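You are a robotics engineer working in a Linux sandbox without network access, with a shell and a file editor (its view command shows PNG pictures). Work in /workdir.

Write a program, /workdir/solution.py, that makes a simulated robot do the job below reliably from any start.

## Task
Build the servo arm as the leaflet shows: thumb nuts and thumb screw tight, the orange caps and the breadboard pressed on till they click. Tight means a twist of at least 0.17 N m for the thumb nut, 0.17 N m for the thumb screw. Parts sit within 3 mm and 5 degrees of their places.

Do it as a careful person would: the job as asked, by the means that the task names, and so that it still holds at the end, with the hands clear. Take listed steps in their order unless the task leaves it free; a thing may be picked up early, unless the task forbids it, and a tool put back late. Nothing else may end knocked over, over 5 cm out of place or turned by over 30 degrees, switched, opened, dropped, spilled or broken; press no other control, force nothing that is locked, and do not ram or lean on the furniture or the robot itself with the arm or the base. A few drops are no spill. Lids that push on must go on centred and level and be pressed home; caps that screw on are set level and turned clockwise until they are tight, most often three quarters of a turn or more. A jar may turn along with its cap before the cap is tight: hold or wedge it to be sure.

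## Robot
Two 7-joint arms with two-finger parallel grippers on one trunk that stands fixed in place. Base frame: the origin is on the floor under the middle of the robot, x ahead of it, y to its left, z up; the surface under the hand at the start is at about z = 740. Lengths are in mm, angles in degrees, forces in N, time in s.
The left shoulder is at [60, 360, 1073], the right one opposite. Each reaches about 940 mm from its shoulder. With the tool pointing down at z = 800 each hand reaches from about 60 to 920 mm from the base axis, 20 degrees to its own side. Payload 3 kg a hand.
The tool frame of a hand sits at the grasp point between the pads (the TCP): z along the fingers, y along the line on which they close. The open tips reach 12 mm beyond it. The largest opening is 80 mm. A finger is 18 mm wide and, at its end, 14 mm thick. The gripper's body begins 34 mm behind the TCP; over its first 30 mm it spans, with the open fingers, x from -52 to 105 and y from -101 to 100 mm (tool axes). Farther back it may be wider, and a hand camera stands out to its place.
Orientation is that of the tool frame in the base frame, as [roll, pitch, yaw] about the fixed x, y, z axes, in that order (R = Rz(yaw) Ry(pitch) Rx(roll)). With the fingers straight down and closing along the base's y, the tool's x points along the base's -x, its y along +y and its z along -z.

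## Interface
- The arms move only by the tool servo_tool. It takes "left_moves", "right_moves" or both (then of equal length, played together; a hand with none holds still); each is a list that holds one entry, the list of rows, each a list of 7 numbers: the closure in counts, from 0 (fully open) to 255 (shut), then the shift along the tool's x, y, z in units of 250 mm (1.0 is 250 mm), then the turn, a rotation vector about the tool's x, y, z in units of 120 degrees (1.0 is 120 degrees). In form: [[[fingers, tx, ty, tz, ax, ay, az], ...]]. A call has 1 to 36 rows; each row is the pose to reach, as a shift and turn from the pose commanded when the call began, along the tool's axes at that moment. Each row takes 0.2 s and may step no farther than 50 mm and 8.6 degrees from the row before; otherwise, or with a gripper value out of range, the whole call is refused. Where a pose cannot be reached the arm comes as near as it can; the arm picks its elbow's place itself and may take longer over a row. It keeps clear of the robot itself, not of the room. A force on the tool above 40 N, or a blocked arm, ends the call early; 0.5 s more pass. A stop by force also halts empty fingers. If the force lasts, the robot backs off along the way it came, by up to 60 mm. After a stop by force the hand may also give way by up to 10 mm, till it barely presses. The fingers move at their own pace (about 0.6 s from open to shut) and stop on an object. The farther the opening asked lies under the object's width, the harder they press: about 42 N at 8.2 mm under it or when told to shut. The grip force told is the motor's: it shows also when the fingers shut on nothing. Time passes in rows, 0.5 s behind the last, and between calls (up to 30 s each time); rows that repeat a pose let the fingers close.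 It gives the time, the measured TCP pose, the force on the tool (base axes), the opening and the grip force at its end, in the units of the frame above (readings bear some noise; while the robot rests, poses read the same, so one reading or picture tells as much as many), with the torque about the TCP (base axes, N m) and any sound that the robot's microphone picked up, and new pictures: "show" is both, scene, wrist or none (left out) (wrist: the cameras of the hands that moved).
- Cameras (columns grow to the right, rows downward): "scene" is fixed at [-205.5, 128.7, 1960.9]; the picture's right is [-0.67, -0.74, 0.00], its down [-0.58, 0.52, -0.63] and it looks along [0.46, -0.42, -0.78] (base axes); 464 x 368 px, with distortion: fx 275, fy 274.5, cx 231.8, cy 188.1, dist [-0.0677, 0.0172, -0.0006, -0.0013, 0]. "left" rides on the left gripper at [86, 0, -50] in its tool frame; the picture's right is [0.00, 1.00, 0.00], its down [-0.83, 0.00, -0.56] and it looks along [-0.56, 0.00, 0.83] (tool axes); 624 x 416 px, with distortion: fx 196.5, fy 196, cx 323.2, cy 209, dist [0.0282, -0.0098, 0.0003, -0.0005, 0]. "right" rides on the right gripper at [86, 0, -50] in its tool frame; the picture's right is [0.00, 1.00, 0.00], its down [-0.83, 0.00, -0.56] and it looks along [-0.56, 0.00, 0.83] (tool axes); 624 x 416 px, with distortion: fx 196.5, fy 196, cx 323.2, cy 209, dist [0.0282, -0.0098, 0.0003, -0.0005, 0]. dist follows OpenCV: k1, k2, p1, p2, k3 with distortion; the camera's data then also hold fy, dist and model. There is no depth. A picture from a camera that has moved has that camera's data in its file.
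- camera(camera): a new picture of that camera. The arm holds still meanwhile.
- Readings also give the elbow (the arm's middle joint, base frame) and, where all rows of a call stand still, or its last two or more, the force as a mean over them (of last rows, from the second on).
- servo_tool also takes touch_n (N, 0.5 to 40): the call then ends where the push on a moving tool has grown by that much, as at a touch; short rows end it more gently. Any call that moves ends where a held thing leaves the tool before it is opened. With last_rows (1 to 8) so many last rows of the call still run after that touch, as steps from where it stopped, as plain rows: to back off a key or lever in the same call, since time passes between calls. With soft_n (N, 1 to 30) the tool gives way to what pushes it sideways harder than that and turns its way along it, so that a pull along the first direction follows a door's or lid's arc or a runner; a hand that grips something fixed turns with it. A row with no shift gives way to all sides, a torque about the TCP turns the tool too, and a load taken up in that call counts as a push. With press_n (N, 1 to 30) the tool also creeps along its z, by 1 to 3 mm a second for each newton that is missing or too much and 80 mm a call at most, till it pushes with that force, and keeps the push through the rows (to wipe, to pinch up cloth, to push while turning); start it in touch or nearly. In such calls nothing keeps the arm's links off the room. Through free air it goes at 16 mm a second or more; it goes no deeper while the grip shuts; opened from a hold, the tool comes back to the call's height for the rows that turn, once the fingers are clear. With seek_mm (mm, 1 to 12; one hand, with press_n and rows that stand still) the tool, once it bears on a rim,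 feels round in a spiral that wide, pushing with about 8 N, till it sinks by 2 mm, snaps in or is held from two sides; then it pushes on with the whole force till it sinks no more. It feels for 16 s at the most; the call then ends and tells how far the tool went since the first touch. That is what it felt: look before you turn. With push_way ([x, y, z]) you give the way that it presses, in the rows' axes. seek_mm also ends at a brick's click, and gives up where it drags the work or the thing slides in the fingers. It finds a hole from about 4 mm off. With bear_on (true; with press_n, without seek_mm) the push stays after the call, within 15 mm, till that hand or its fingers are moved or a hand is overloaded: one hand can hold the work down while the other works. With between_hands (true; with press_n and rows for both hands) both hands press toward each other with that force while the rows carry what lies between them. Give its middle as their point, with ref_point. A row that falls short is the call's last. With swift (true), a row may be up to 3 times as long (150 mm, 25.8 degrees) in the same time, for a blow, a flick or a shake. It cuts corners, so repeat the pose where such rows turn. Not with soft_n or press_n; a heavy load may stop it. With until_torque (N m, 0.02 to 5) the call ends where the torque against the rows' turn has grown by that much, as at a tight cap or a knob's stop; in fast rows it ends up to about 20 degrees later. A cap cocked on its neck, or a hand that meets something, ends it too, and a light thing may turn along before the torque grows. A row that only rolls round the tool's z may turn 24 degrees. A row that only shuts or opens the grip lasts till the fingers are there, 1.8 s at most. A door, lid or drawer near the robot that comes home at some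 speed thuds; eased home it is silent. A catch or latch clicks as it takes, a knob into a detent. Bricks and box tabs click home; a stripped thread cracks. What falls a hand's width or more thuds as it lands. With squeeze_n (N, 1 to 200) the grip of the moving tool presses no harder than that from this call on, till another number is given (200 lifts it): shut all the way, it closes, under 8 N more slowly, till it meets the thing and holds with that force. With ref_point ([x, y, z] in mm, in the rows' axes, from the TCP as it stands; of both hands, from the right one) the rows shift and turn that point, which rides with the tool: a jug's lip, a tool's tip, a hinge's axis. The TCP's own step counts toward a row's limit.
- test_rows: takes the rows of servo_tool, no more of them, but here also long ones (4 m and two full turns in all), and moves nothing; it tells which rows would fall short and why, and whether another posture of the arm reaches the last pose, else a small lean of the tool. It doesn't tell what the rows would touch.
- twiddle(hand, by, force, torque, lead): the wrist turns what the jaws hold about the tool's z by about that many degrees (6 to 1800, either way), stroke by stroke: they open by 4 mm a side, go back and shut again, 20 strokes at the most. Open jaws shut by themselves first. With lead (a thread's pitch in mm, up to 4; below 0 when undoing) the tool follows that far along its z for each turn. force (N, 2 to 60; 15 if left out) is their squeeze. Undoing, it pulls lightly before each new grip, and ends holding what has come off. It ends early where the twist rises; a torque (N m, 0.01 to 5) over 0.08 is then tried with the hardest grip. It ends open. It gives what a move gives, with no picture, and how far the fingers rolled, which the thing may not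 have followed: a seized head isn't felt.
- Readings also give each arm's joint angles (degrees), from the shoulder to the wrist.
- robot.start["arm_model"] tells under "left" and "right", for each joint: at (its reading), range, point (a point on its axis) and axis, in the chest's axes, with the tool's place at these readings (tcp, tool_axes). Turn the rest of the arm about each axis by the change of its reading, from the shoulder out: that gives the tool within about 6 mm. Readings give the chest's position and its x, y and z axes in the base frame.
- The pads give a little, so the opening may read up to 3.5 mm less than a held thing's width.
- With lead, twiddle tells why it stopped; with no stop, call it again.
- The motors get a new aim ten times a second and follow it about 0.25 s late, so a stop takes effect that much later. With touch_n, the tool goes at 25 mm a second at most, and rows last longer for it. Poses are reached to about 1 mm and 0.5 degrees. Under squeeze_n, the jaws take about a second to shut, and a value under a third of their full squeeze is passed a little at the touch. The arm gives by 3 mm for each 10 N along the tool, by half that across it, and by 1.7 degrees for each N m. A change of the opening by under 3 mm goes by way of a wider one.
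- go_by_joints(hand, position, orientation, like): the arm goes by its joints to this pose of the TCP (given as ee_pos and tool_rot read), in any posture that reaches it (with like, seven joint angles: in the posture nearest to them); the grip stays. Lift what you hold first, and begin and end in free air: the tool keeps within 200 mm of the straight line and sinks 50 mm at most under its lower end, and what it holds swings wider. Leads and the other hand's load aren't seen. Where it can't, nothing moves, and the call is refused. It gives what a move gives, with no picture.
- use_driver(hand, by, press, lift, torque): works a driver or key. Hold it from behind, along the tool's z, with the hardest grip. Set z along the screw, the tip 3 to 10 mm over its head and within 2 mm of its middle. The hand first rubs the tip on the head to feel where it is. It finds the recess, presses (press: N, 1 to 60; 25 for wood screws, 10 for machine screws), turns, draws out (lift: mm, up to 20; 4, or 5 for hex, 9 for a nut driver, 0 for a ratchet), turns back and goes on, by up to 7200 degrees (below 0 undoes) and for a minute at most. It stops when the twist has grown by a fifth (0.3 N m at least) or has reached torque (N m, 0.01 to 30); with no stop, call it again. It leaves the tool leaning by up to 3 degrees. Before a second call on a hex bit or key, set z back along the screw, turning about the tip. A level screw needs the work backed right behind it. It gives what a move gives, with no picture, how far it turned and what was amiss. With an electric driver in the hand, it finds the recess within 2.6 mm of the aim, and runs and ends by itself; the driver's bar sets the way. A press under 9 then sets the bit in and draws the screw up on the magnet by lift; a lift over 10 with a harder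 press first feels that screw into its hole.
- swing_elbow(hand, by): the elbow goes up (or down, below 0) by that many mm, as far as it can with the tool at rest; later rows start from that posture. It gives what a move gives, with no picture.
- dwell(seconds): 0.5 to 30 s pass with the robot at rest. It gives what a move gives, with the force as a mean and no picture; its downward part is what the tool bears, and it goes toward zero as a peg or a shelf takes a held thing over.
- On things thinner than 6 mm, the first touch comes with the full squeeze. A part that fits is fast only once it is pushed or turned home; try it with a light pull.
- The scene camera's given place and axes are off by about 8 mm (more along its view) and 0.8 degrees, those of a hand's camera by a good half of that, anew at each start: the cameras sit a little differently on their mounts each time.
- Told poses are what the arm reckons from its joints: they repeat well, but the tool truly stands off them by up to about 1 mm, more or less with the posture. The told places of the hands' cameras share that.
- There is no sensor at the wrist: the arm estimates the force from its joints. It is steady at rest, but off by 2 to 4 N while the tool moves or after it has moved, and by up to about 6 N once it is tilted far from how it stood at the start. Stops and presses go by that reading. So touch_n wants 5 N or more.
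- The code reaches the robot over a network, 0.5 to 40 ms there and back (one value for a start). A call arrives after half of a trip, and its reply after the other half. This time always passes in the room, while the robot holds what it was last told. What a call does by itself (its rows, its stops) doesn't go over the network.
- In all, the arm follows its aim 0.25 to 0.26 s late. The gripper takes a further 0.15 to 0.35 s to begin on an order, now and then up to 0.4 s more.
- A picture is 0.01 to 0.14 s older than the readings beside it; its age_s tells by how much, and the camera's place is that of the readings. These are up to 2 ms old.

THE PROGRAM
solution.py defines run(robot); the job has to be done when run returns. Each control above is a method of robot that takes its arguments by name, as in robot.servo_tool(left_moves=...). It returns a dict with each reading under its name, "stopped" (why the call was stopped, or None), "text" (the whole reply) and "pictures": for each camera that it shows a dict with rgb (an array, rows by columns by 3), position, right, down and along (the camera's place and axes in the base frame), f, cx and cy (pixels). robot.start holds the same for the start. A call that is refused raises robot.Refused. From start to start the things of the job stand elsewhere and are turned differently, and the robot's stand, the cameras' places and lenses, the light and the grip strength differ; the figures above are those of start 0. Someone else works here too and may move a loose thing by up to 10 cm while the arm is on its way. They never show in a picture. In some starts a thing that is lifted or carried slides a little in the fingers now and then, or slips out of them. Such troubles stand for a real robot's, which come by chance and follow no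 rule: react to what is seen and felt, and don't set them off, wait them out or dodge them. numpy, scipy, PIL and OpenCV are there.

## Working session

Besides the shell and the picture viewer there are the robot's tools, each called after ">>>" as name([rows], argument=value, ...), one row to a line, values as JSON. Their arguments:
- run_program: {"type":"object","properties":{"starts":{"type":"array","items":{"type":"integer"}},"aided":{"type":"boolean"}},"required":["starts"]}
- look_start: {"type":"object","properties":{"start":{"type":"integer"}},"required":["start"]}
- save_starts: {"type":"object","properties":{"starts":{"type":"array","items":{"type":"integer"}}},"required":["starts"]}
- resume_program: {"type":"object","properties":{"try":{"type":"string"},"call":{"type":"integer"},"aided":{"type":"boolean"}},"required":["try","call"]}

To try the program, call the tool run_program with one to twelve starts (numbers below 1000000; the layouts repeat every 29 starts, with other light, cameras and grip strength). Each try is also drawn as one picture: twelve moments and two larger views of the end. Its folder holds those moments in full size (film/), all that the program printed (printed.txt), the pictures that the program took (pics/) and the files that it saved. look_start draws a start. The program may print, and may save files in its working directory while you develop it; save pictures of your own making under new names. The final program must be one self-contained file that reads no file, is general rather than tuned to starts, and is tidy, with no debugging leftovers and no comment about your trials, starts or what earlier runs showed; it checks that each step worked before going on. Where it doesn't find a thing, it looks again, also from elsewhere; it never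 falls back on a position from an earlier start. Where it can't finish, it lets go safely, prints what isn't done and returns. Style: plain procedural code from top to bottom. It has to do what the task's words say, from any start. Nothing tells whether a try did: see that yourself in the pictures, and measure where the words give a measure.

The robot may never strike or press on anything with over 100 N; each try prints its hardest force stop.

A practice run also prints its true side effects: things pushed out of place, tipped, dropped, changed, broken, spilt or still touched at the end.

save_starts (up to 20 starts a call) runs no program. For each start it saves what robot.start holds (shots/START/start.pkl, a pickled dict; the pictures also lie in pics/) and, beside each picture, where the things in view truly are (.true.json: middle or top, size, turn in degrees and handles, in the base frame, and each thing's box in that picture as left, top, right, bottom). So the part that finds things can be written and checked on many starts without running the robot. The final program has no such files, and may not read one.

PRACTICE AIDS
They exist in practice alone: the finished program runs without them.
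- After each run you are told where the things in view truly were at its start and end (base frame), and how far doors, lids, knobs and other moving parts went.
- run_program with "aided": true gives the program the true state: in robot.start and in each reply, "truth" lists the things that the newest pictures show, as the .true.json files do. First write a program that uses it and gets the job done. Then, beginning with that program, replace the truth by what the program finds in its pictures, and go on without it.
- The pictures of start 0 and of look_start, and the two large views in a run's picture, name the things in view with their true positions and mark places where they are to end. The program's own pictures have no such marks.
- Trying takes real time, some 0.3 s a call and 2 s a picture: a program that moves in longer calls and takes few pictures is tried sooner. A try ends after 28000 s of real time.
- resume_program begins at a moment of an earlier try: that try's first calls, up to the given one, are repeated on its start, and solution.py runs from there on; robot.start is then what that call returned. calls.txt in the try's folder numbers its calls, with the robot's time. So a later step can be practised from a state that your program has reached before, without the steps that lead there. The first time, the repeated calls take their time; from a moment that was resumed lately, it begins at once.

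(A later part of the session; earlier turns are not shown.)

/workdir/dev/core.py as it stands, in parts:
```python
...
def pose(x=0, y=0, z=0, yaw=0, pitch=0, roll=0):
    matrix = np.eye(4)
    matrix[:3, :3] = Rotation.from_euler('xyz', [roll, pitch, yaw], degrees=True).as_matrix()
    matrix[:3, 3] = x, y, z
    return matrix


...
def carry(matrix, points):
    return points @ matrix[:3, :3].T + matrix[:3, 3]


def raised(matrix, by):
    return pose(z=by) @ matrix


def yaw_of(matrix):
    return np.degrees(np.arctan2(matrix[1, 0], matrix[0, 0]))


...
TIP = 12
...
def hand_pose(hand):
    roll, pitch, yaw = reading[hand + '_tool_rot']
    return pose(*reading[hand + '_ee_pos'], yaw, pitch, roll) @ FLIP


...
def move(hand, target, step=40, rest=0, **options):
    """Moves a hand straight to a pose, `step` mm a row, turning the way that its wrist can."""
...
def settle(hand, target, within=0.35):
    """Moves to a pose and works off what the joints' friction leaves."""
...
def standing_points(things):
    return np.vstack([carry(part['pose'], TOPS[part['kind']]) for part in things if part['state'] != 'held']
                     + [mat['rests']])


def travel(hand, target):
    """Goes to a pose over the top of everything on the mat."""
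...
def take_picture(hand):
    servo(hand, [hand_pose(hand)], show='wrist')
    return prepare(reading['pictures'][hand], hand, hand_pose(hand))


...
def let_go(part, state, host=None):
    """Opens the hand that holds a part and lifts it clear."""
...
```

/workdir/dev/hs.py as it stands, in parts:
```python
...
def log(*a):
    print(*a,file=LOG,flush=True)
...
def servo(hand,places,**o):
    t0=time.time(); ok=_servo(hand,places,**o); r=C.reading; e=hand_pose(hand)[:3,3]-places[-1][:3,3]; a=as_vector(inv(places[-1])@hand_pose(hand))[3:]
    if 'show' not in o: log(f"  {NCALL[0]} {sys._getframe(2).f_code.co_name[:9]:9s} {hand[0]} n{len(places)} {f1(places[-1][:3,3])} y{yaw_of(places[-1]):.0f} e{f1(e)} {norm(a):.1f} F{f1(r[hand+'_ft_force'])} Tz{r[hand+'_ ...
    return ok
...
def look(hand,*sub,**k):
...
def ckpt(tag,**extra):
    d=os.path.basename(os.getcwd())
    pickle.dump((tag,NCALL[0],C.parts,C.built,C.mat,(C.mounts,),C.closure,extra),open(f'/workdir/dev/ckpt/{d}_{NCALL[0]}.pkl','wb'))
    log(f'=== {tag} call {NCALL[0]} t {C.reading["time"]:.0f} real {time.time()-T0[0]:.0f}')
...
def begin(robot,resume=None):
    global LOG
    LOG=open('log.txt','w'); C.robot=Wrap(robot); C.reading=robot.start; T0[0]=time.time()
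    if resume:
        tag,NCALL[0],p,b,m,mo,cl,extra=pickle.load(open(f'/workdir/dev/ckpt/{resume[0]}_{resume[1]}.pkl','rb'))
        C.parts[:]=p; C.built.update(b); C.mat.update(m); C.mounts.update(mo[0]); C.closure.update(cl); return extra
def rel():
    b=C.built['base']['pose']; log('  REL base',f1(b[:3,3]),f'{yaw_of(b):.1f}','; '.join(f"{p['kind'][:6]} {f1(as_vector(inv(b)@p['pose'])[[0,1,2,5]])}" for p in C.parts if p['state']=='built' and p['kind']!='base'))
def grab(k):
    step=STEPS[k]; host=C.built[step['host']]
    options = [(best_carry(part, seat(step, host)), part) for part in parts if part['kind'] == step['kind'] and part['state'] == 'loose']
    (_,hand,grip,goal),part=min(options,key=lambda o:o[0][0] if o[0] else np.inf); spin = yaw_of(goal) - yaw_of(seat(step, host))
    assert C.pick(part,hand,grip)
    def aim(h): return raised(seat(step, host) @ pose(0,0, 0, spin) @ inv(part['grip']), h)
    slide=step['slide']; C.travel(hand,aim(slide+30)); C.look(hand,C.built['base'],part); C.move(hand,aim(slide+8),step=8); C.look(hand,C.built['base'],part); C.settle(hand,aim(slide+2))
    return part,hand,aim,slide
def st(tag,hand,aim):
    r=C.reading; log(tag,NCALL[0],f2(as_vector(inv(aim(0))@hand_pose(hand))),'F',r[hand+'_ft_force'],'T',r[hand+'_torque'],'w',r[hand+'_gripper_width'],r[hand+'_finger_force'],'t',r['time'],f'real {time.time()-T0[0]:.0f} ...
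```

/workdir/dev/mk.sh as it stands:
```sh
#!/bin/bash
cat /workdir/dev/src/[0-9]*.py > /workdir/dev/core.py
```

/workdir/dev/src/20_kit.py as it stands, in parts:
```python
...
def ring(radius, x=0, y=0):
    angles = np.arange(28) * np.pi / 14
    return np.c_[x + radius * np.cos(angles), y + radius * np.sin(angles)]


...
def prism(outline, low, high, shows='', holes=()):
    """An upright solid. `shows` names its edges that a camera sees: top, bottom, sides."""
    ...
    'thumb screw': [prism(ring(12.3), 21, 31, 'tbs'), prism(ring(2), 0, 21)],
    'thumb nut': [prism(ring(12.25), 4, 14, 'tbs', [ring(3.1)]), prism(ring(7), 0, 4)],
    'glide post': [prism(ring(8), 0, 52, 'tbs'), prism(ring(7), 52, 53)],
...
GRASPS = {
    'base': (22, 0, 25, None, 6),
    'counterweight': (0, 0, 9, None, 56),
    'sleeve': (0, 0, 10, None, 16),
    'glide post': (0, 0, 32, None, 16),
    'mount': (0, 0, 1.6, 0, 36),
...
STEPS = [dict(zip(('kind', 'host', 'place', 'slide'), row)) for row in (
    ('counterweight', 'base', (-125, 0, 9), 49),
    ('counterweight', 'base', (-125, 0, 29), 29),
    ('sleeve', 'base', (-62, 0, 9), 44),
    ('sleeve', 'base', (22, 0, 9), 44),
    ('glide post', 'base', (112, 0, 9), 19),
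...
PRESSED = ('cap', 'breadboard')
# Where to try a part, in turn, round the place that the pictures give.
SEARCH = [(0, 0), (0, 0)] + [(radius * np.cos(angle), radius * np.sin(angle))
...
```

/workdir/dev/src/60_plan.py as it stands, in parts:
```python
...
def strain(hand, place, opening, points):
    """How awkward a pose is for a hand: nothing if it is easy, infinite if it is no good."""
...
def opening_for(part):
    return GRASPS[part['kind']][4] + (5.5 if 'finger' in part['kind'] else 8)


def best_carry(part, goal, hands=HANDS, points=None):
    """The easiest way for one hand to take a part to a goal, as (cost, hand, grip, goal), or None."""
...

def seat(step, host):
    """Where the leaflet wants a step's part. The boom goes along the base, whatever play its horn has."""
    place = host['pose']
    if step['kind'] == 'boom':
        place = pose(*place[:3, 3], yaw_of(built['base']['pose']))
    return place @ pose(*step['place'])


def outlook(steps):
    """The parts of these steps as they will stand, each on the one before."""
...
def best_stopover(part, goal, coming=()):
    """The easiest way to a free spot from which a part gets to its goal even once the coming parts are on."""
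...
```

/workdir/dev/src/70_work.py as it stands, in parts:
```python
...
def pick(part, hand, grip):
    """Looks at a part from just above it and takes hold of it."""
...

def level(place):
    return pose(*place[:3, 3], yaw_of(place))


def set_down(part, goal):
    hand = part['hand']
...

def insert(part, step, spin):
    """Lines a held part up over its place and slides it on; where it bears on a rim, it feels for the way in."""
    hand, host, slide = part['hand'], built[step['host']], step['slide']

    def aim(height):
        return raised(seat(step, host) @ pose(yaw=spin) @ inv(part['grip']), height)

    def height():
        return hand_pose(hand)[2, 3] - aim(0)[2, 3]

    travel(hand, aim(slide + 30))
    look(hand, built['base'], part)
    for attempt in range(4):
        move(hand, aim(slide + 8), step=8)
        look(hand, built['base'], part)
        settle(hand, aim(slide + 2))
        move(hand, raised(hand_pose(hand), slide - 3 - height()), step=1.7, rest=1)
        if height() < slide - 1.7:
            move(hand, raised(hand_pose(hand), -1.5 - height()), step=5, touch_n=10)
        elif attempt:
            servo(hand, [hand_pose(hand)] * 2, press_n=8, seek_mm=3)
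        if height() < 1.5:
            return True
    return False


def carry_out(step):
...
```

```bash
cd /workdir; python - <<'EOF'
import re
p='dev/src/20_kit.py'; s=open(p).read()
s=s[:s.index("# Where to try a part")]
s=s.replace("prism(ring(12.25), 4, 14, 'tbs', [ring(3.1)]), prism(ring(7), 0, 4)","prism(ring(12.25), 5, 14, 'tbs', [ring(3.1)]), prism(ring(7), 0, 5)")
open(p,'w').write(s)
p='dev/src/60_plan.py'; s=open(p).read()
s=s.replace('''def seat(step, host):''','''def best_stroke(hand, part, goal):
    """The longest clockwise turn that a hand can give a part at its goal: the hand's first yaw, and how far."""
    points = standing_points([other for other in parts if other is not part])
    spot = carry(goal, np.array([0, 0, GRASPS[part['kind']][2] + TIP]))
    yaws = np.arange(360, -360, -5)
    free = [strain(hand, pose(*spot, yaw), opening_for(part) + 3, points) < np.inf for yaw in yaws] + [False]
    first, length = max(((yaw, 5 * (free.index(False, k) - k - 1)) for k, yaw in enumerate(yaws)), key=lambda run: run[1])
    return first - max(0, length - 240) / 2, min(length, 240)


def seat(step, host):''')
open(p,'w').write(s)
p='dev/src/70_work.py'; s=open(p).read()
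s=s.replace('''def level(place):
    return pose(*place[:3, 3], yaw_of(place))


''','')
s=s.replace('''def insert(part''','''def make_room(first):
    """Sets aside the loose parts that the hands could hardly get at once the steps from `first` on are under way."""
    for last in range(first + 1, len(STEPS)):
        *coming, final = outlook(STEPS[first:last + 1])
        for part in [part for part in parts if part['kind'] == final['kind'] and part['state'] == 'loose']:
            later = standing_points([other for other in parts if other is not part] + coming)
            direct = best_carry(part, final['pose'], points=later)
            choice = (not direct or direct[0] > 12) and best_stopover(part, final['pose'], coming)
            if choice and pick(part, *choice[1:3]):
                set_down(part, choice[3])


def twist(hand, by, rate, lead=0, **options):
    """Turns a hand clockwise, `rate` degrees a row, once its fingers have shut or opened."""
    start = hand_pose(hand)
    shares = np.linspace(0, 1, int(np.ceil(abs(by) / rate)) + 1)
    return servo(hand, [start @ pose(z=-share * lead * by / 360, yaw=-share * by) for share in shares], **options)


def insert(part''')
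open(p,'w').write(s)
EOF
bash dev/mk.sh
cat > solution.py <<'EOF'
import sys
sys.path.insert(0,'/workdir/dev')
from hs import *
def run(robot):
    begin(robot,('016_start0',236))
    C.carry_out(STEPS[10]); ckpt('horn',k=11); rel()
    C.make_room(11); ckpt('room',k=11)
    C.carry_out(STEPS[11]); ckpt('boom',k=12); rel()
EOF
```

```text
(no output)
```

>>> resume_program(try="016_start0", call=236, aided=true)

```text
start 0: the program ran to its end; ended at 431 s after 57 calls; force stops 0; side effects: none; picture: runs/020_start0/film.png
truly, at the start (base frame, mm): fibreboard arm base middle [790.0, -25.0, 778.0], turned -90.0 degrees; counterweight middle [762.0, 201.0, 759.0], turned -90.0 degrees; spacer sleeve middle [620.0, 197.0, 761.0], turned -90.0 degrees; counterweight middle [848.0, 205.0, 759.0], turned -90.0 degrees; spacer sleeve middle [688.0, 250.0, 761.0], turned -90.0 degrees; black servo mount middle [690.0, 60.0, 759.0], turned -90.0 degrees; pan servo middle [689.0, 175.0, 771.0], turned -98.0 degrees; silver servo clamp middle [690.0, -80.0, 761.0], turned -90.0 degrees; glide post middle [765.0, 267.0, 775.0], turned -90.0 degrees; servo horn middle [620.0, -183.0, 757.0], turned -70.0 degrees; arm boom middle [620.0, -44.0, 772.0], turned -90.0 degrees; claw servo middle [687.0, -185.0, 764.0], turned -80.0 degrees; left claw finger middle [828.0, -270.0, 756.0], turned -90.0 degrees; right claw finger middle [767.0, -270.0, 756.0], turned -90.0 degrees; claw cover middle [695.0, -303.0, 759.0], turned -90.0 degrees; thumb nut middle [618.0, 90.0, 756.0], turned -90.0 degrees
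truly, at the end (base frame, mm): fibreboard arm base middle [770.0, -21.0, 778.0], turned -90.0 degrees; counterweight middle [769.0, 104.0, 768.0], turned -90.0 degrees; spacer sleeve middle [770.0, 40.0, 770.0], turned -106.0 degrees; counterweight middle [770.0, 104.0, 788.0], turned -105.0 degrees; spacer sleeve middle [770.0, -43.0, 770.0], turned -107.0 degrees; black servo mount middle [770.0, 0.0, 784.0], turned -90.0 degrees; pan servo middle [769.0, -1.0, 783.0], turned -90.0 degrees; silver servo clamp middle [770.0, -1.0, 791.0], turned -90.0 degrees; glide post middle [770.0, -133.0, 784.0], turned -121.0 degrees; servo horn middle [769.0, -11.0, 807.0], turned -90.0 degrees; arm boom middle [769.0, -79.0, 826.0], turned -90.0 degrees; claw servo middle [637.0, -186.0, 764.0], turned -90.0 degrees; left claw finger middle [828.0, -270.0, 756.0], turned -90.0 degrees; right claw finger middle [767.0, -270.0, 756.0], turned -90.0 degrees; claw cover middle [695.0, -303.0, 759.0], turned -90.0 degrees; thumb nut middle [618.0, 90.0, 756.0], turned -90.0 degrees
```

```bash
cd /workdir; cut -c1-250 runs/020_start0/log.txt
```

```text
  237 move      r n6 [619.4 -182.6 837.2] y75 e[1.1 -0.3 -0.2] 0.6 F[-0.7 0.9 0.1] Tz-0.07 w79.9/0.1 t358 2.2s 
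  238 move      r n2 [619.4 -182.6 815.6] y75 e[-0.5 -0.3 -1.0] 0.5 F[-2.0 -0.8 0.3] Tz-0.02 w79.9/0.1 t359 1.2s 
  LOOK 239 dz-0.36 mat749.3 base:93; SUB horn 0.81 d[0.5 0.4 -0.0]; T-horn[-0.2 0.9 0.8]0 2.5s
  240 move      r n5 [619.8 -182.1 793.3] y75 e[0.3 0.3 0.2] 0.2 F[0.0 -0.8 0.5] Tz0.18 w39.8/0.1 t362 2.1s 
  241 move      r n6 [619.8 -182.1 768.3] y75 e[-0.4 -1.0 -0.1] 0.2 F[-0.7 0.1 0.2] Tz0.12 w39.8/0.2 t363 2.2s {'touch_n': 10}
  242 move      r n2 [619.8 -182.1 765.3] y75 e[0.2 0.6 0.2] 0.2 F[-0.6 -0.2 0.1] Tz0.05 w39.8/0.1 t364 1.3s 
  243 pick      r n1 [619.8 -181.9 765.4] y75 e[0.3 0.4 0.0] 0.6 F[0.0 -0.5 -0.3] Tz0.01 w39.8/0.1 t365 1.0s 
  244 pick      r n1 [619.9 -181.9 765.3] y75 e[-0.3 -0.3 0.1] 0.6 F[-1.0 1.2 -0.3] Tz0.03 w39.8/0.0 t366 1.2s 
  245 pick      r n4 [619.6 -182.2 765.4] y75 e[0.0 0.1 0.4] 0.0 F[-0.9 0.6 -1.0] Tz0.02 w30.8/42.0 t367 2.5s 
  246 move      r n5 [619.6 -182.1 851.3] y75 e[-0.2 0.0 -1.2] 0.1 F[0.3 -1.8 -1.6] Tz0.10 w30.8/42.0 t369 2.8s 
  247 move      r n8 [769.2 -8.8 851.3] y56 e[0.6 0.1 1.7] 0.3 F[-0.3 -0.1 -0.8] Tz-0.08 w30.8/41.8 t371 4.4s 
  LOOK 248 dz0.17 mat749.5 SUB base 0.94 d[0.7 -0.5 -0.4]; clamp:86; mount:62; count:68; count:75; pan s:69; HELD horn 0.71 d[0.2 -0.1 0.2] r[-0.2 -0.3 -0.0]; glide:83; T-base[-1.0 0.9 0.0]0; T-horn[-0.8 0.8 0.5]0 tilt1 3.3s
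  249 move      r n3 [768.5 -9.8 829.3] y55 e[0.1 0.6 0.5] 0.3 F[0.1 0.1 -0.5] Tz0.09 w30.8/42.4 t374 2.8s 
  LOOK 250 dz0.28 mat749.7 SUB base 0.96 d[-0.2 0.1 -0.0]; clamp:87; mount:66; count:76; pan s:44; HELD horn 0.66 d[0.0 -0.0 0.0] r[-0.1 0.0 -0.1]; glide:75; T-base[-0.9 1.0 0.3]0; T-horn[-0.3 0.8 0.9]0 tilt1 3.0s
  251 move      r n2 [768.6 -9.7 823.5] y55 e[-0.4 0.1 0.2] 0.3 F[-0.7 -0.3 -0.4] Tz0.02 w30.8/41.6 t376 2.4s 
  252 insert    r n1 [768.5 -9.7 823.6] y55 e[-0.1 -0.1 -0.1] 0.4 F[-0.3 -0.7 -0.5] Tz0.03 w30.8/41.9 t376 2.0s 
  253 move      r n4 [768.4 -9.8 818.5] y55 e[0.1 -0.1 -0.6] 0.1 F[-0.2 -0.5 -1.0] Tz0.07 w30.8/42.3 t378 4.7s 
  254 move      r n1 [768.5 -9.9 814.3] y55 e[0.0 0.0 1.0] 0.1 F[1.0 0.1 0.1] Tz0.09 w30.8/41.6 t378 2.8s {'touch_n': 10}
  255 let_go    r n3 [768.5 -9.9 815.3] y55 e[0.0 -0.1 -0.9] 0.5 F[0.1 0.6 0.1] Tz0.01 w39.8/0.3 t380 3.8s 
  256 move      r n6 [768.5 -10.0 854.4] y55 e[0.2 0.4 -0.2] 0.0 F[0.0 0.3 -1.6] Tz-0.10 w39.8/0.0 t382 2.1s 
  LOOK 257 dz-0.25 mat749.5 SUB base 0.93 d[-0.1 -0.1 -0.0]; clamp:81; mount:51; count:67; count:72; pan s:62; horn:56; glide:78; T-base[-0.9 1.1 0.0]0 2.3s
=== horn call 257 t 382 real 53
  REL base [769.1 -19.9 749.0] -89.9 clamp [-19.9 -0.3 38.0 -0.1]; mount [-20.4 -0.4 32.9 0.2]; counte [-124.6 0.7 29.1 -0.0]; counte [-124.7 -0.5 9.0 0.0]; pan se [-20.1 -0.6 11.9 0.2]; horn [-10.0 -0.6 50.2 0.2]; glide  [112.0 0.5 9.0 -0.0]; sleeve
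  258 move      r n6 [685.1 -176.5 842.2] y100 e[0.4 0.3 1.1] 0.8 F[-0.6 0.6 0.1] Tz-0.07 w79.9/0.0 t384 2.5s 
  259 move      r n1 [685.1 -176.5 830.4] y100 e[0.5 -1.1 0.1] 0.6 F[-0.1 -0.7 0.2] Tz0.10 w79.9/0.1 t385 0.8s 
  LOOK 260 dz0.06 mat749.5 base:77; SUB claw servo 0.68 d[0.0 0.0 0.0]; glide:88; T-claw [-0.5 1.1 0.7]0 2.8s
  261 move      r n5 [685.2 -176.5 808.4] y100 e[0.2 0.5 0.8] 0.2 F[-0.2 0.2 0.9] Tz0.08 w20.7/0.1 t388 2.2s 
  262 move      r n6 [685.2 -176.5 783.4] y100 e[-0.2 -0.1 -0.3] 0.2 F[0.5 -0.1 -1.6] Tz0.13 w20.7/0.0 t390 2.1s {'touch_n': 10}
  263 move      r n2 [685.2 -176.5 780.4] y100 e[-0.2 -0.4 0.2] 0.2 F[-0.3 -0.6 -0.1] Tz0.14 w20.7/0.1 t390 1.3s 
  264 pick      r n1 [685.1 -176.6 780.5] y100 e[-0.0 -0.4 0.1] 0.4 F[-0.7 0.0 0.9] Tz0.12 w20.7/0.0 t391 0.9s 
  265 pick      r n1 [685.2 -176.6 780.5] y100 e[0.5 1.0 -0.2] 0.2 F[-0.9 -0.2 0.2] Tz0.14 w20.7/0.0 t392 0.9s 
  266 pick      r n1 [685.3 -176.2 780.4] y100 e[-0.5 -0.3 -0.0] 0.2 F[-0.6 0.4 -0.7] Tz0.10 w20.7/0.1 t393 0.6s 
  267 pick      r n4 [684.8 -176.5 780.4] y100 e[0.0 0.0 0.0] 0.0 F[-0.8 -0.7 -0.4] Tz0.10 w11.0/41.4 t394 2.9s 
  268 move      r n4 [684.8 -176.5 859.3] y100 e[0.2 0.0 -0.4] 0.1 F[0.1 0.0 -1.3] Tz-0.04 w11.0/41.7 t396 2.5s 
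  269 move      r n2 [635.9 -178.5 859.3] y90 e[1.2 0.8 -0.1] 0.4 F[-0.9 -1.4 0.3] Tz-0.02 w11.0/42.5 t397 3.5s 
  270 move      r n4 [635.9 -178.5 790.3] y90 e[-1.3 -1.0 0.1] 0.2 F[0.2 -0.3 -0.4] Tz-0.05 w11.0/41.7 t399 3.5s 
    ! 271 servo_tool stopped in row 7 (right hand): TOUCH
  271 move      r n7 [635.9 -178.5 779.8] y90 e[0.3 0.9 0.5] 0.2 F[-0.2 0.0 0.0] Tz0.04 w11.0/42.0 t401 3.4s {'touch_n': 8}
  272 let_go    r n3 [636.2 -177.6 780.3] y90 e[0.1 0.0 0.0] 0.0 F[-1.2 0.0 -0.3] Tz0.01 w20.0/0.0 t403 2.1s 
  273 move      r n6 [636.3 -177.6 820.3] y90 e[-0.4 0.1 -0.6] 0.0 F[-0.5 -0.3 -1.2] Tz-0.03 w20.0/0.0 t405 2.0s 
  LOOK 274 dz0.01 mat749.6 base:89; SUB claw servo 0.74 d[-1.2 0.7 -0.0]; glide:89; T-claw [-0.3 1.2 0.6]0 2.5s
=== room call 274 t 406 real 89
  275 move      r n2 [636.0 -177.3 842.3] y90 e[-0.3 -0.5 -0.2] 0.2 F[0.3 -0.4 -0.9] Tz0.05 w80.1/0.1 t408 2.1s 
  276 move      r n4 [619.8 -27.4 842.3] y90 e[0.0 -1.8 0.0] 0.2 F[-0.6 0.0 -1.1] Tz0.03 w80.1/0.1 t410 2.6s 
  277 move      r n2 [619.8 -27.4 816.6] y90 e[0.0 2.0 -0.3] 0.5 F[-1.0 -0.7 -0.2] Tz0.06 w80.1/0.0 t411 2.0s 
  LOOK 278 dz-0.24 mat749.3 base:74; SUB boom 0.90 d[0.3 -0.2 0.1]; clamp:81; mount:79; pan s:64; horn:71; sleev:56; T-boom[-0.5 1.3 0.6]0 2.3s
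  279 move      r n5 [619.5 -27.7 794.3] y90 e[0.1 -0.0 0.2] 0.2 F[0.1 1.5 -1.0] Tz-0.03 w51.9/0.1 t414 2.3s 
  280 move      r n6 [619.5 -27.7 769.3] y90 e[0.2 -0.0 -1.0] 0.4 F[0.2 -0.6 -0.4] Tz0.03 w51.9/0.1 t416 2.0s {'touch_n': 10}
  281 move      r n2 [619.5 -27.7 766.3] y90 e[-0.1 -0.0 0.5] 0.2 F[-0.7 -0.2 -0.1] Tz0.07 w51.9/0.1 t416 1.1s 
  282 pick      r n4 [619.4 -27.7 766.8] y90 e[-0.2 -0.1 0.0] 0.1 F[-1.2 -1.1 -0.9] Tz0.00 w43.3/42.4 t418 3.7s 
  283 move      r n5 [619.2 -27.8 855.5] y90 e[-0.1 -0.8 -0.7] 0.1 F[-1.0 0.2 -3.0] Tz-0.09 w43.3/41.9 t420 2.9s 
  284 move      r n6 [769.3 -62.7 855.5] y90 e[0.2 -0.4 1.1] 0.2 F[-0.7 -1.2 -1.6] Tz0.00 w43.3/42.3 t421 3.5s 
  LOOK 285 dz0.01 mat749.3 HELD boom 0.87 d[-0.0 -0.1 0.1] r[0.1 0.0 -0.1]; T-base[-0.7 1.8 -0.1]0; T-boom[-0.9 1.9 0.2]-0 2.4s
  286 move      r n3 [768.7 -62.7 833.4] y90 e[0.4 1.2 -0.1] 0.2 F[-0.3 -0.1 -0.2] Tz0.06 w43.3/41.7 t423 2.4s 
  LOOK 287 dz0.31 mat749.6 SUB base 0.97 d[-0.0 -0.0 -0.1]; HELD boom 0.89 d[-0.0 -0.0 0.0] r[0.0 0.0 -0.0]; T-base[-0.7 1.8 0.2]0; T-boom[-0.9 1.2 0.1]-0 2.5s
  288 move      r n2 [768.6 -62.6 827.6] y90 e[0.1 -0.1 -0.2] 0.4 F[-0.6 0.2 -1.1] Tz0.06 w43.3/42.2 t425 2.1s 
  289 move      r n4 [768.7 -62.7 822.6] y90 e[0.0 -0.1 0.5] 0.0 F[0.1 -0.4 -0.5] Tz0.05 w43.3/41.8 t427 2.1s 
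  290 move      r n1 [768.7 -62.8 818.8] y90 e[0.4 0.2 1.8] 0.1 F[-0.2 -0.5 3.5] Tz0.00 w43.3/41.3 t427 2.9s {'touch_n': 10}
  291 let_go    r n3 [769.1 -62.6 820.6] y90 e[-0.6 -0.1 -1.8] 0.0 F[-1.0 0.4 -0.5] Tz0.01 w52.4/0.0 t429 6.1s 
  292 move      r n6 [768.5 -62.7 858.8] y90 e[0.1 -0.7 0.2] 0.0 F[0.0 -0.2 -0.7] Tz-0.03 w52.4/0.0 t431 2.2s 
  LOOK 293 dz0.17 mat749.8 SUB base 0.93 d[0.5 0.3 -0.0]; boom:89; horn:59; T-base[-0.4 1.3 0.4]0 2.4s
=== boom call 293 t 431 real 139
  REL base [769.6 -19.7 749.4] -90.0 boom [58.1 -0.6 61.8 0.1]; clamp [-19.8 -0.2 37.9 0.3]; mount [-20.6 -0.2 33.0 0.1]; counte [-124.6 0.7 29.1 -0.0]; counte [-124.7 -0.5 9.0 0.0]; pan se [-20.3 -0.4 11.9 0.0]; horn [-10.2 -0.7 50.1 0.1]; glide  [1
```

View /workdir/runs/020_start0/film.png

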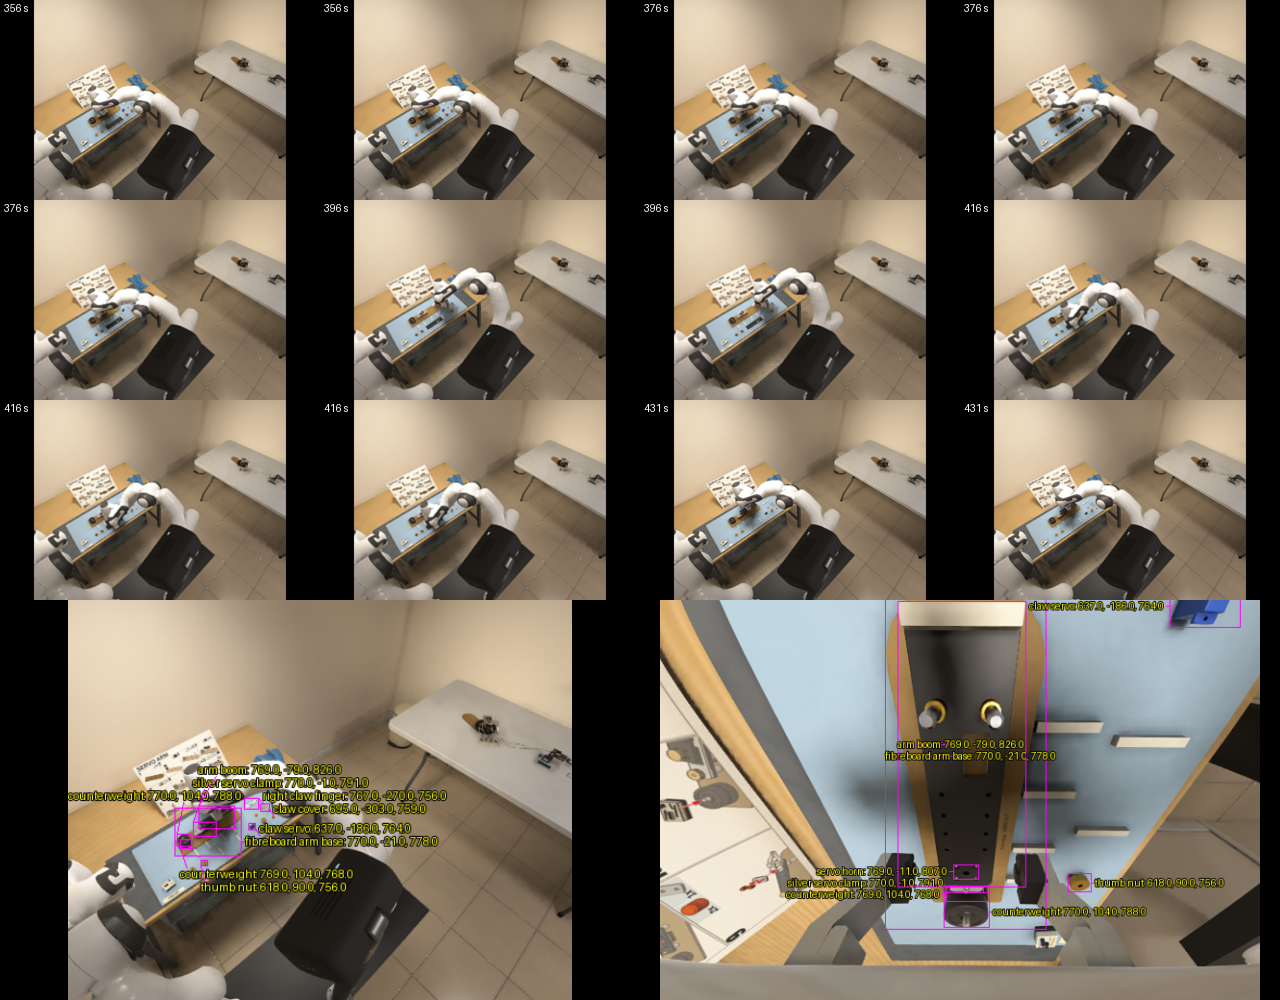

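```bash
cd /workdir; cat > solution.py <<'EOF'
import sys
sys.path.insert(0,'/workdir/dev')
from hs import *
def run(robot):
    begin(robot,('020_start0',293))
    step=STEPS[12]; host=C.built[step['host']]; part=next(p for p in C.parts if p['kind']=='thumb screw')
    c,hand,grip,goal=best_carry(part,seat(step,host)); first,sweep=best_stroke(hand,part,goal); log(c,hand,first,sweep)
    assert C.pick(part,hand,grip)
    spin=first+yaw_of(part['grip'])-yaw_of(seat(step,host))
    def aim(h): return raised(seat(step, host) @ pose(0,0,0,spin) @ inv(part['grip']), h)
    def ny():
        C.take_picture(hand); log('   TRUTH',[(t['name'][-5:],t['yaw'],t['centre']) for t in C.reading['truth'] if any(n in t['name'] for n in ('screw','boom','horn','base','pan'))],C.reading[hand+'_torque'])
    C.travel(hand,aim(51)); C.look(hand,C.built['base'],part); C.move(hand,aim(29),step=8); C.look(hand,C.built['base'],part); C.settle(hand,aim(23)); st('hover',hand,aim)
    C.move(hand,raised(hand_pose(hand),-5),step=1.7,rest=1); st('probe',hand,aim)
    C.move(hand,raised(hand_pose(hand),-20),step=3,touch_n=8); st('down',hand,aim); ny()
    C.move(hand,raised(hand_pose(hand),-2),step=3,rest=1); st('lean',hand,aim); ny()
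    ckpt('screw in')
    C.twist(hand,sweep,16,1); st('stroke',hand,aim); ny()
    C.move(hand,raised(hand_pose(hand),4),step=2,rest=2); st('pull',hand,aim); ny()
    C.move(hand,raised(hand_pose(hand),-4),step=2,rest=2); st('back',hand,aim)
    for k in range(16):
        C.closure[hand]=int(255*(1-32/80)); C.twist(hand,-sweep,24); st('back',hand,aim)
        C.closure[hand]=255; ok=C.twist(hand,sweep,24,.8,until_torque=.15); st('fwd',hand,aim); ny()
        if not ok: break
    ckpt('screw stop')
EOF
```

```text
(no output)
```

>>> resume_program(try="020_start0", call=293, aided=true)

```text
start 0: the program ran to its end; ended at 489 s after 35 calls; force stops 0; side effects: ak screw is still touched; picture: runs/021_start0/film.png
truly, at the start (base frame, mm): fibreboard arm base middle [790.0, -25.0, 778.0], turned -90.0 degrees; counterweight middle [762.0, 201.0, 759.0], turned -90.0 degrees; spacer sleeve middle [620.0, 197.0, 761.0], turned -90.0 degrees; counterweight middle [848.0, 205.0, 759.0], turned -90.0 degrees; spacer sleeve middle [688.0, 250.0, 761.0], turned -90.0 degrees; black servo mount middle [690.0, 60.0, 759.0], turned -90.0 degrees; pan servo middle [689.0, 175.0, 771.0], turned -98.0 degrees; silver servo clamp middle [690.0, -80.0, 761.0], turned -90.0 degrees; glide post middle [765.0, 267.0, 775.0], turned -90.0 degrees; servo horn middle [620.0, -183.0, 757.0], turned -70.0 degrees; arm boom middle [620.0, -44.0, 772.0], turned -90.0 degrees; claw servo middle [687.0, -185.0, 764.0], turned -80.0 degrees; left claw finger middle [828.0, -270.0, 756.0], turned -90.0 degrees; right claw finger middle [767.0, -270.0, 756.0], turned -90.0 degrees; claw cover middle [695.0, -303.0, 759.0], turned -90.0 degrees; thumb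 nut middle [618.0, 90.0, 756.0], turned -90.0 degrees
truly, at the end (base frame, mm): fibreboard arm base middle [770.0, -21.0, 778.0], turned -90.0 degrees; counterweight middle [769.0, 104.0, 768.0], turned -90.0 degrees; spacer sleeve middle [770.0, 41.0, 770.0], turned -108.0 degrees; counterweight middle [770.0, 104.0, 788.0], turned -105.0 degrees; spacer sleeve middle [770.0, -43.0, 770.0], turned -108.0 degrees; black servo mount middle [770.0, 0.0, 784.0], turned -91.0 degrees; pan servo middle [770.0, 0.0, 783.0], turned -92.0 degrees; silver servo clamp middle [770.0, 0.0, 791.0], turned -91.0 degrees; glide post middle [771.0, -133.0, 784.0], turned -121.0 degrees; servo horn middle [769.0, -10.0, 807.0], turned -91.0 degrees; arm boom middle [770.0, -79.0, 826.0], turned -90.0 degrees; claw servo middle [637.0, -186.0, 764.0], turned -90.0 degrees; left claw finger middle [828.0, -270.0, 756.0], turned -90.0 degrees; right claw finger middle [767.0, -270.0, 756.0], turned -90.0 degrees; claw cover middle [695.0, -303.0, 759.0], turned -90.0 degrees; thumb nut middle [618.0, 90.0, 756.0], turned -90.0 degrees
```

```bash
cd /workdir; grep -v '^  [0-9]* run ' runs/021_start0/log.txt | cut -c1-270
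```

```text
0.5678218628549591 right 192.5 240
  294 move      r n1 [768.4 -63.3 867.7] y90 e[-0.3 0.4 0.3] 0.0 F[0.2 -0.9 -0.5] Tz-0.03 w80.1/0.1 t433 1.4s 
  295 move      r n6 [619.7 -244.5 867.7] y60 e[-1.0 0.1 -0.6] 0.3 F[-0.2 1.0 0.1] Tz0.02 w80.1/0.0 t434 1.9s 
  296 move      r n2 [619.7 -244.5 836.8] y60 e[1.2 -0.7 0.6] 0.2 F[-0.6 0.7 -0.3] Tz0.01 w80.1/0.1 t435 0.8s 
  LOOK 297 dz-0.24 mat749.6 SUB thumb screw 0.87 d[0.1 0.1 -0.0] 1.9s
  298 move      r n5 [619.7 -244.4 814.6] y60 e[-0.0 0.3 -0.3] 0.3 F[-0.7 1.4 -0.8] Tz0.03 w32.1/0.1 t438 1.9s 
  299 move      r n5 [619.7 -244.4 789.6] y60 e[-0.0 0.7 0.1] 0.3 F[-0.4 0.2 0.5] Tz0.11 w32.1/0.1 t439 1.7s {'touch_n': 10}
  300 move      r n2 [619.7 -244.4 786.6] y60 e[-0.0 -0.3 0.2] 0.4 F[0.3 -0.1 0.1] Tz0.13 w32.1/0.1 t440 1.3s 
  301 pick      r n4 [619.7 -244.7 786.8] y60 e[0.0 0.0 -0.1] 0.0 F[-1.4 0.5 0.4] Tz0.13 w23.8/42.4 t442 2.1s 
  302 move      r n6 [619.7 -244.7 890.6] y60 e[0.1 -0.1 0.3] 0.0 F[-0.8 0.0 -2.0] Tz-0.06 w23.8/41.8 t443 1.9s 
  303 move      r n17 [769.2 -9.4 890.6] y-168 e[-1.3 0.6 -1.3] 0.2 F[-1.3 -0.5 -0.4] Tz-0.04 w23.8/41.7 t447 6.0s 
  304 move      r n1 [769.2 -9.4 881.1] y-168 e[0.6 0.0 0.7] 0.4 F[0.1 0.6 -2.2] Tz-0.08 w23.8/42.3 t448 1.1s 
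  LOOK 305 dz0.11 mat749.7 SUB base 0.79 d[0.2 -0.6 0.1]; boom:82; clamp:66; mount:66; count:81; count:70; pan s:85; horn:68; HELD thumb screw 0.57 d[0.1 -0.2 0.1] r[-0.2 0.0 -0.0]; T-base[-0.9 0.9 0.2]0 2.6s
  306 move      r n3 [768.9 -9.8 859.2] y-167 e[-0.7 1.2 -0.2] 0.3 F[-1.3 -2.0 -0.4] Tz0.06 w23.8/42.5 t450 1.8s 
  LOOK 307 dz-0.11 mat749.6 SUB base 0.77 d[-0.2 0.2 0.0]; boom:87; clamp:81; mount:81; count:75; count:58; pan s:73; horn:70; HELD thumb screw 0.56 d[-0.0 0.0 0.0] r[0.0 0.1 0.0]; glide:74; T-base[-0.7 1.0 0.1]0 2.2s
  308 move      r n2 [769.2 -9.4 853.1] y-167 e[-0.5 -0.0 0.5] 0.3 F[-0.7 -0.4 0.9] Tz0.03 w23.8/41.7 t453 1.4s 
hover 309 [0.49 0.11 23.29 -0.38 -0.01 -0.22] F [-0.5, 0.1, -1.0] T [0.11, -0.04, 0.02] w 23.8 42.1 t 453.3 real 31
  310 move      r n4 [768.9 -9.5 848.4] y-168 e[0.1 0.1 -0.6] 0.0 F[0.1 -0.6 -0.2] Tz0.11 w23.8/41.6 t455 1.4s 
probe 310 [0.33 0.02 17.69 -0.38 -0.01 -0.22] F [0.1, -0.6, -0.2] T [0.14, 0.1, 0.11] w 23.8 41.6 t 454.6 real 32
    ! 311 servo_tool stopped in row 6 (right hand): TOUCH
  311 move      r n7 [769.0 -9.4 827.8] y-168 e[0.4 -0.1 11.9] 0.1 F[-0.7 -0.9 0.0] Tz0.12 w23.8/41.9 t456 5.6s {'touch_n': 8}
down 311 [-0.11 0.18 9.59 -0.28 -0.01 -0.22] F [-0.7, -0.9, 0.0] T [0.15, -0.11, 0.12] w 23.8 41.9 t 456.4 real 38
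   TRUTH [(' base', -90.0, [770.0, -21.0, 778.0]), ('servo', -90.0, [769.0, 0.0, 783.0]), (' horn', -90.0, [769.0, -10.0, 807.0]), (' boom', -90.0, [770.0, -79.0, 826.0])] [0.09, -0.14, 0.13]
  313 move      r n2 [769.4 -9.5 837.7] y-168 e[0.1 0.0 1.9] 0.0 F[-2.0 -0.9 2.5] Tz0.13 w23.8/42.2 t458 5.6s 
lean 313 [-0.21 0.20 9.50 -0.28 -0.01 -0.22] F [-2.0, -0.9, 2.5] T [0.08, -0.12, 0.13] w 23.8 42.2 t 458.0 real 47
   TRUTH [(' base', -90.0, [770.0, -21.0, 778.0]), ('servo', -90.0, [769.0, 0.0, 783.0]), (' horn', -90.0, [769.0, -10.0, 807.0]), (' boom', -90.0, [770.0, -79.0, 826.0])] [0.05, -0.13, 0.11]
=== screw in call 314 t 459 real 52
stroke 315 [-0.44 -0.37 8.80 -0.32 0.21 119.58] F [-1.9, -1.2, 2.6] T [0.27, -0.15, 0.04] w 23.8 42.0 t 462.5 real 75
   TRUTH [(' base', -90.0, [770.0, -21.0, 778.0]), ('servo', -92.0, [770.0, 0.0, 783.0]), (' horn', -92.0, [770.0, -10.0, 807.0]), (' boom', -90.0, [770.0, -79.0, 826.0])] [0.27, -0.13, 0.07]
  317 move      r n5 [769.6 -8.8 842.9] y-48 e[-0.5 -0.7 -2.8] 0.2 F[0.2 0.2 -3.4] Tz-0.03 w23.8/42.0 t465 6.3s 
pull 317 [0.19 0.11 9.99 -0.49 0.16 119.89] F [0.2, 0.2, -3.4] T [0.18, 0.01, -0.03] w 23.8 42.0 t 464.7 real 86
   TRUTH [(' base', -90.0, [770.0, -21.0, 778.0]), ('servo', -91.0, [770.0, -1.0, 784.0]), (' horn', -91.0, [769.0, -11.0, 809.0]), (' boom', -90.0, [770.0, -80.0, 827.0])] [0.21, -0.02, -0.01]
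  319 move      r n5 [769.2 -9.4 836.3] y-48 e[0.6 0.1 2.6] 0.1 F[-0.8 -1.5 1.9] Tz0.01 w23.8/42.3 t467 6.7s 
back 319 [-0.55 0.07 8.80 -0.43 0.27 119.89] F [-0.8, -1.5, 1.9] T [0.27, 0.0, 0.01] w 23.8 42.3 t 467.0 real 96
back 320 [0.55 -0.40 5.79 0.02 -0.01 0.38] F [-1.0, -0.3, -0.9] T [0.21, -0.17, 0.05] w 31.7 0.1 t 470.1 real 101
fwd 321 [0.30 -0.14 5.29 0.05 0.13 119.88] F [-1.0, -1.3, 0.2] T [0.2, -0.17, 0.1] w 23.8 42.0 t 473.3 real 120
   TRUTH [(' base', -90.0, [770.0, -21.0, 778.0]), ('servo', -92.0, [769.0, 0.0, 783.0]), (' horn', -91.0, [769.0, -10.0, 807.0]), (' boom', -90.0, [770.0, -79.0, 826.0])] [0.21, -0.1, 0.07]
back 323 [0.16 0.61 5.49 -0.08 -0.01 0.28] F [-1.2, -0.8, -0.3] T [0.2, -0.17, 0.02] w 31.7 0.0 t 477.1 real 129
fwd 324 [0.10 -0.10 5.09 -0.05 0.19 119.58] F [-0.2, 0.8, -0.7] T [0.1, -0.02, -0.06] w 23.8 42.2 t 480.2 real 149
   TRUTH [(' base', -90.0, [770.0, -21.0, 778.0]), ('servo', -92.0, [770.0, 0.0, 783.0]), (' horn', -91.0, [769.0, -10.0, 807.0]), (' boom', -90.0, [770.0, -79.0, 826.0])] [0.09, -0.01, -0.07]
back 326 [0.66 -0.33 4.69 0.02 -0.11 0.28] F [0.3, 1.2, 0.2] T [0.04, 0.03, 0.0] w 31.7 0.1 t 484.1 real 158
    ! 327 servo_tool stopped in row 11 (right hand): the torque grew by the amount asked; the commanded pose is now the measured one
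fwd 327 [-0.33 -0.21 5.10 -0.26 0.31 120.18] F [-0.9, -0.9, 0.0] T [0.24, -0.05, 0.18] w 23.8 41.7 t 488.3 real 184
   TRUTH [(' base', -90.0, [770.0, -21.0, 778.0]), ('servo', -92.0, [770.0, 0.0, 783.0]), (' horn', -91.0, [769.0, -10.0, 807.0]), (' boom', -90.0, [770.0, -79.0, 826.0])] [0.28, -0.08, 0.19]
=== screw stop call 328 t 489 real 188
```

```bash
cd /workdir; cat > solution.py <<'EOF'
import sys
sys.path.insert(0,'/workdir/dev')
from hs import *
def run(robot):
    begin(robot,('020_start0',293))
    for k in range(13,17):
        C.carry_out(STEPS[k]); ckpt(STEPS[k]['kind'],k=k+1); rel()
    for k in (17,19):
        part,hand,aim,slide=grab(k); st('hover',hand,aim)
        C.move(hand,raised(hand_pose(hand),-5),step=1.7,rest=1); st('probe',hand,aim)
        for n in range(9):
            C.move(hand,raised(hand_pose(hand),-2.5),step=1.7,rest=1); st('push',hand,aim)
            if C.reading[hand+'_ft_force'][2]>26: break
        log(C.reading['text']); log([k for k in C.reading])
        C.take_picture(hand)
        C.move(hand,raised(hand_pose(hand),C.reading[hand+'_ft_force'][2]/1.6+3),step=4,rest=2); st('pull',hand,aim)
        C.let_go(part,'built',C.built[STEPS[k]['host']]); part['pose']=seat(STEPS[k],part['host']); C.look(hand,C.built['base'])
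EOF
```

```text
(no output)
```

>>> resume_program(try="020_start0", call=293, aided=true)

```text
start 0: the program ran to its end; ended at 629 s after 161 calls; force stops 0; side effects: none; picture: runs/022_start0/film.png
truly, at the start (base frame, mm): fibreboard arm base middle [790.0, -25.0, 778.0], turned -90.0 degrees; counterweight middle [762.0, 201.0, 759.0], turned -90.0 degrees; spacer sleeve middle [620.0, 197.0, 761.0], turned -90.0 degrees; counterweight middle [848.0, 205.0, 759.0], turned -90.0 degrees; spacer sleeve middle [688.0, 250.0, 761.0], turned -90.0 degrees; black servo mount middle [690.0, 60.0, 759.0], turned -90.0 degrees; pan servo middle [689.0, 175.0, 771.0], turned -98.0 degrees; silver servo clamp middle [690.0, -80.0, 761.0], turned -90.0 degrees; glide post middle [765.0, 267.0, 775.0], turned -90.0 degrees; servo horn middle [620.0, -183.0, 757.0], turned -70.0 degrees; arm boom middle [620.0, -44.0, 772.0], turned -90.0 degrees; claw servo middle [687.0, -185.0, 764.0], turned -80.0 degrees; left claw finger middle [828.0, -270.0, 756.0], turned -90.0 degrees; right claw finger middle [767.0, -270.0, 756.0], turned -90.0 degrees; claw cover middle [695.0, -303.0, 759.0], turned -90.0 degrees; thumb nut middle [618.0, 90.0, 756.0], turned -90.0 degrees
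truly, at the end (base frame, mm): fibreboard arm base middle [770.0, -21.0, 778.0], turned -90.0 degrees; counterweight middle [770.0, 104.0, 768.0], turned -90.0 degrees; spacer sleeve middle [771.0, 40.0, 770.0], turned -106.0 degrees; counterweight middle [771.0, 104.0, 788.0], turned -105.0 degrees; spacer sleeve middle [771.0, -43.0, 770.0], turned -107.0 degrees; black servo mount middle [770.0, 0.0, 784.0], turned -90.0 degrees; pan servo middle [770.0, 0.0, 783.0], turned -90.0 degrees; silver servo clamp middle [770.0, 0.0, 791.0], turned -90.0 degrees; glide post middle [771.0, -133.0, 784.0], turned -121.0 degrees; servo horn middle [770.0, -10.0, 807.0], turned -90.0 degrees; arm boom middle [769.0, -79.0, 826.0], turned -90.0 degrees; claw servo middle [764.0, -110.0, 814.0], turned -90.0 degrees; left claw finger middle [782.0, -166.0, 830.0], turned -90.0 degrees; right claw finger middle [758.0, -166.0, 830.0], turned -89.0 degrees; claw cover middle [769.0, -132.0, 831.0], turned -90.0 degrees; thumb nut middle [618.0, 90.0, 756.0], turned -90.0 degrees
```

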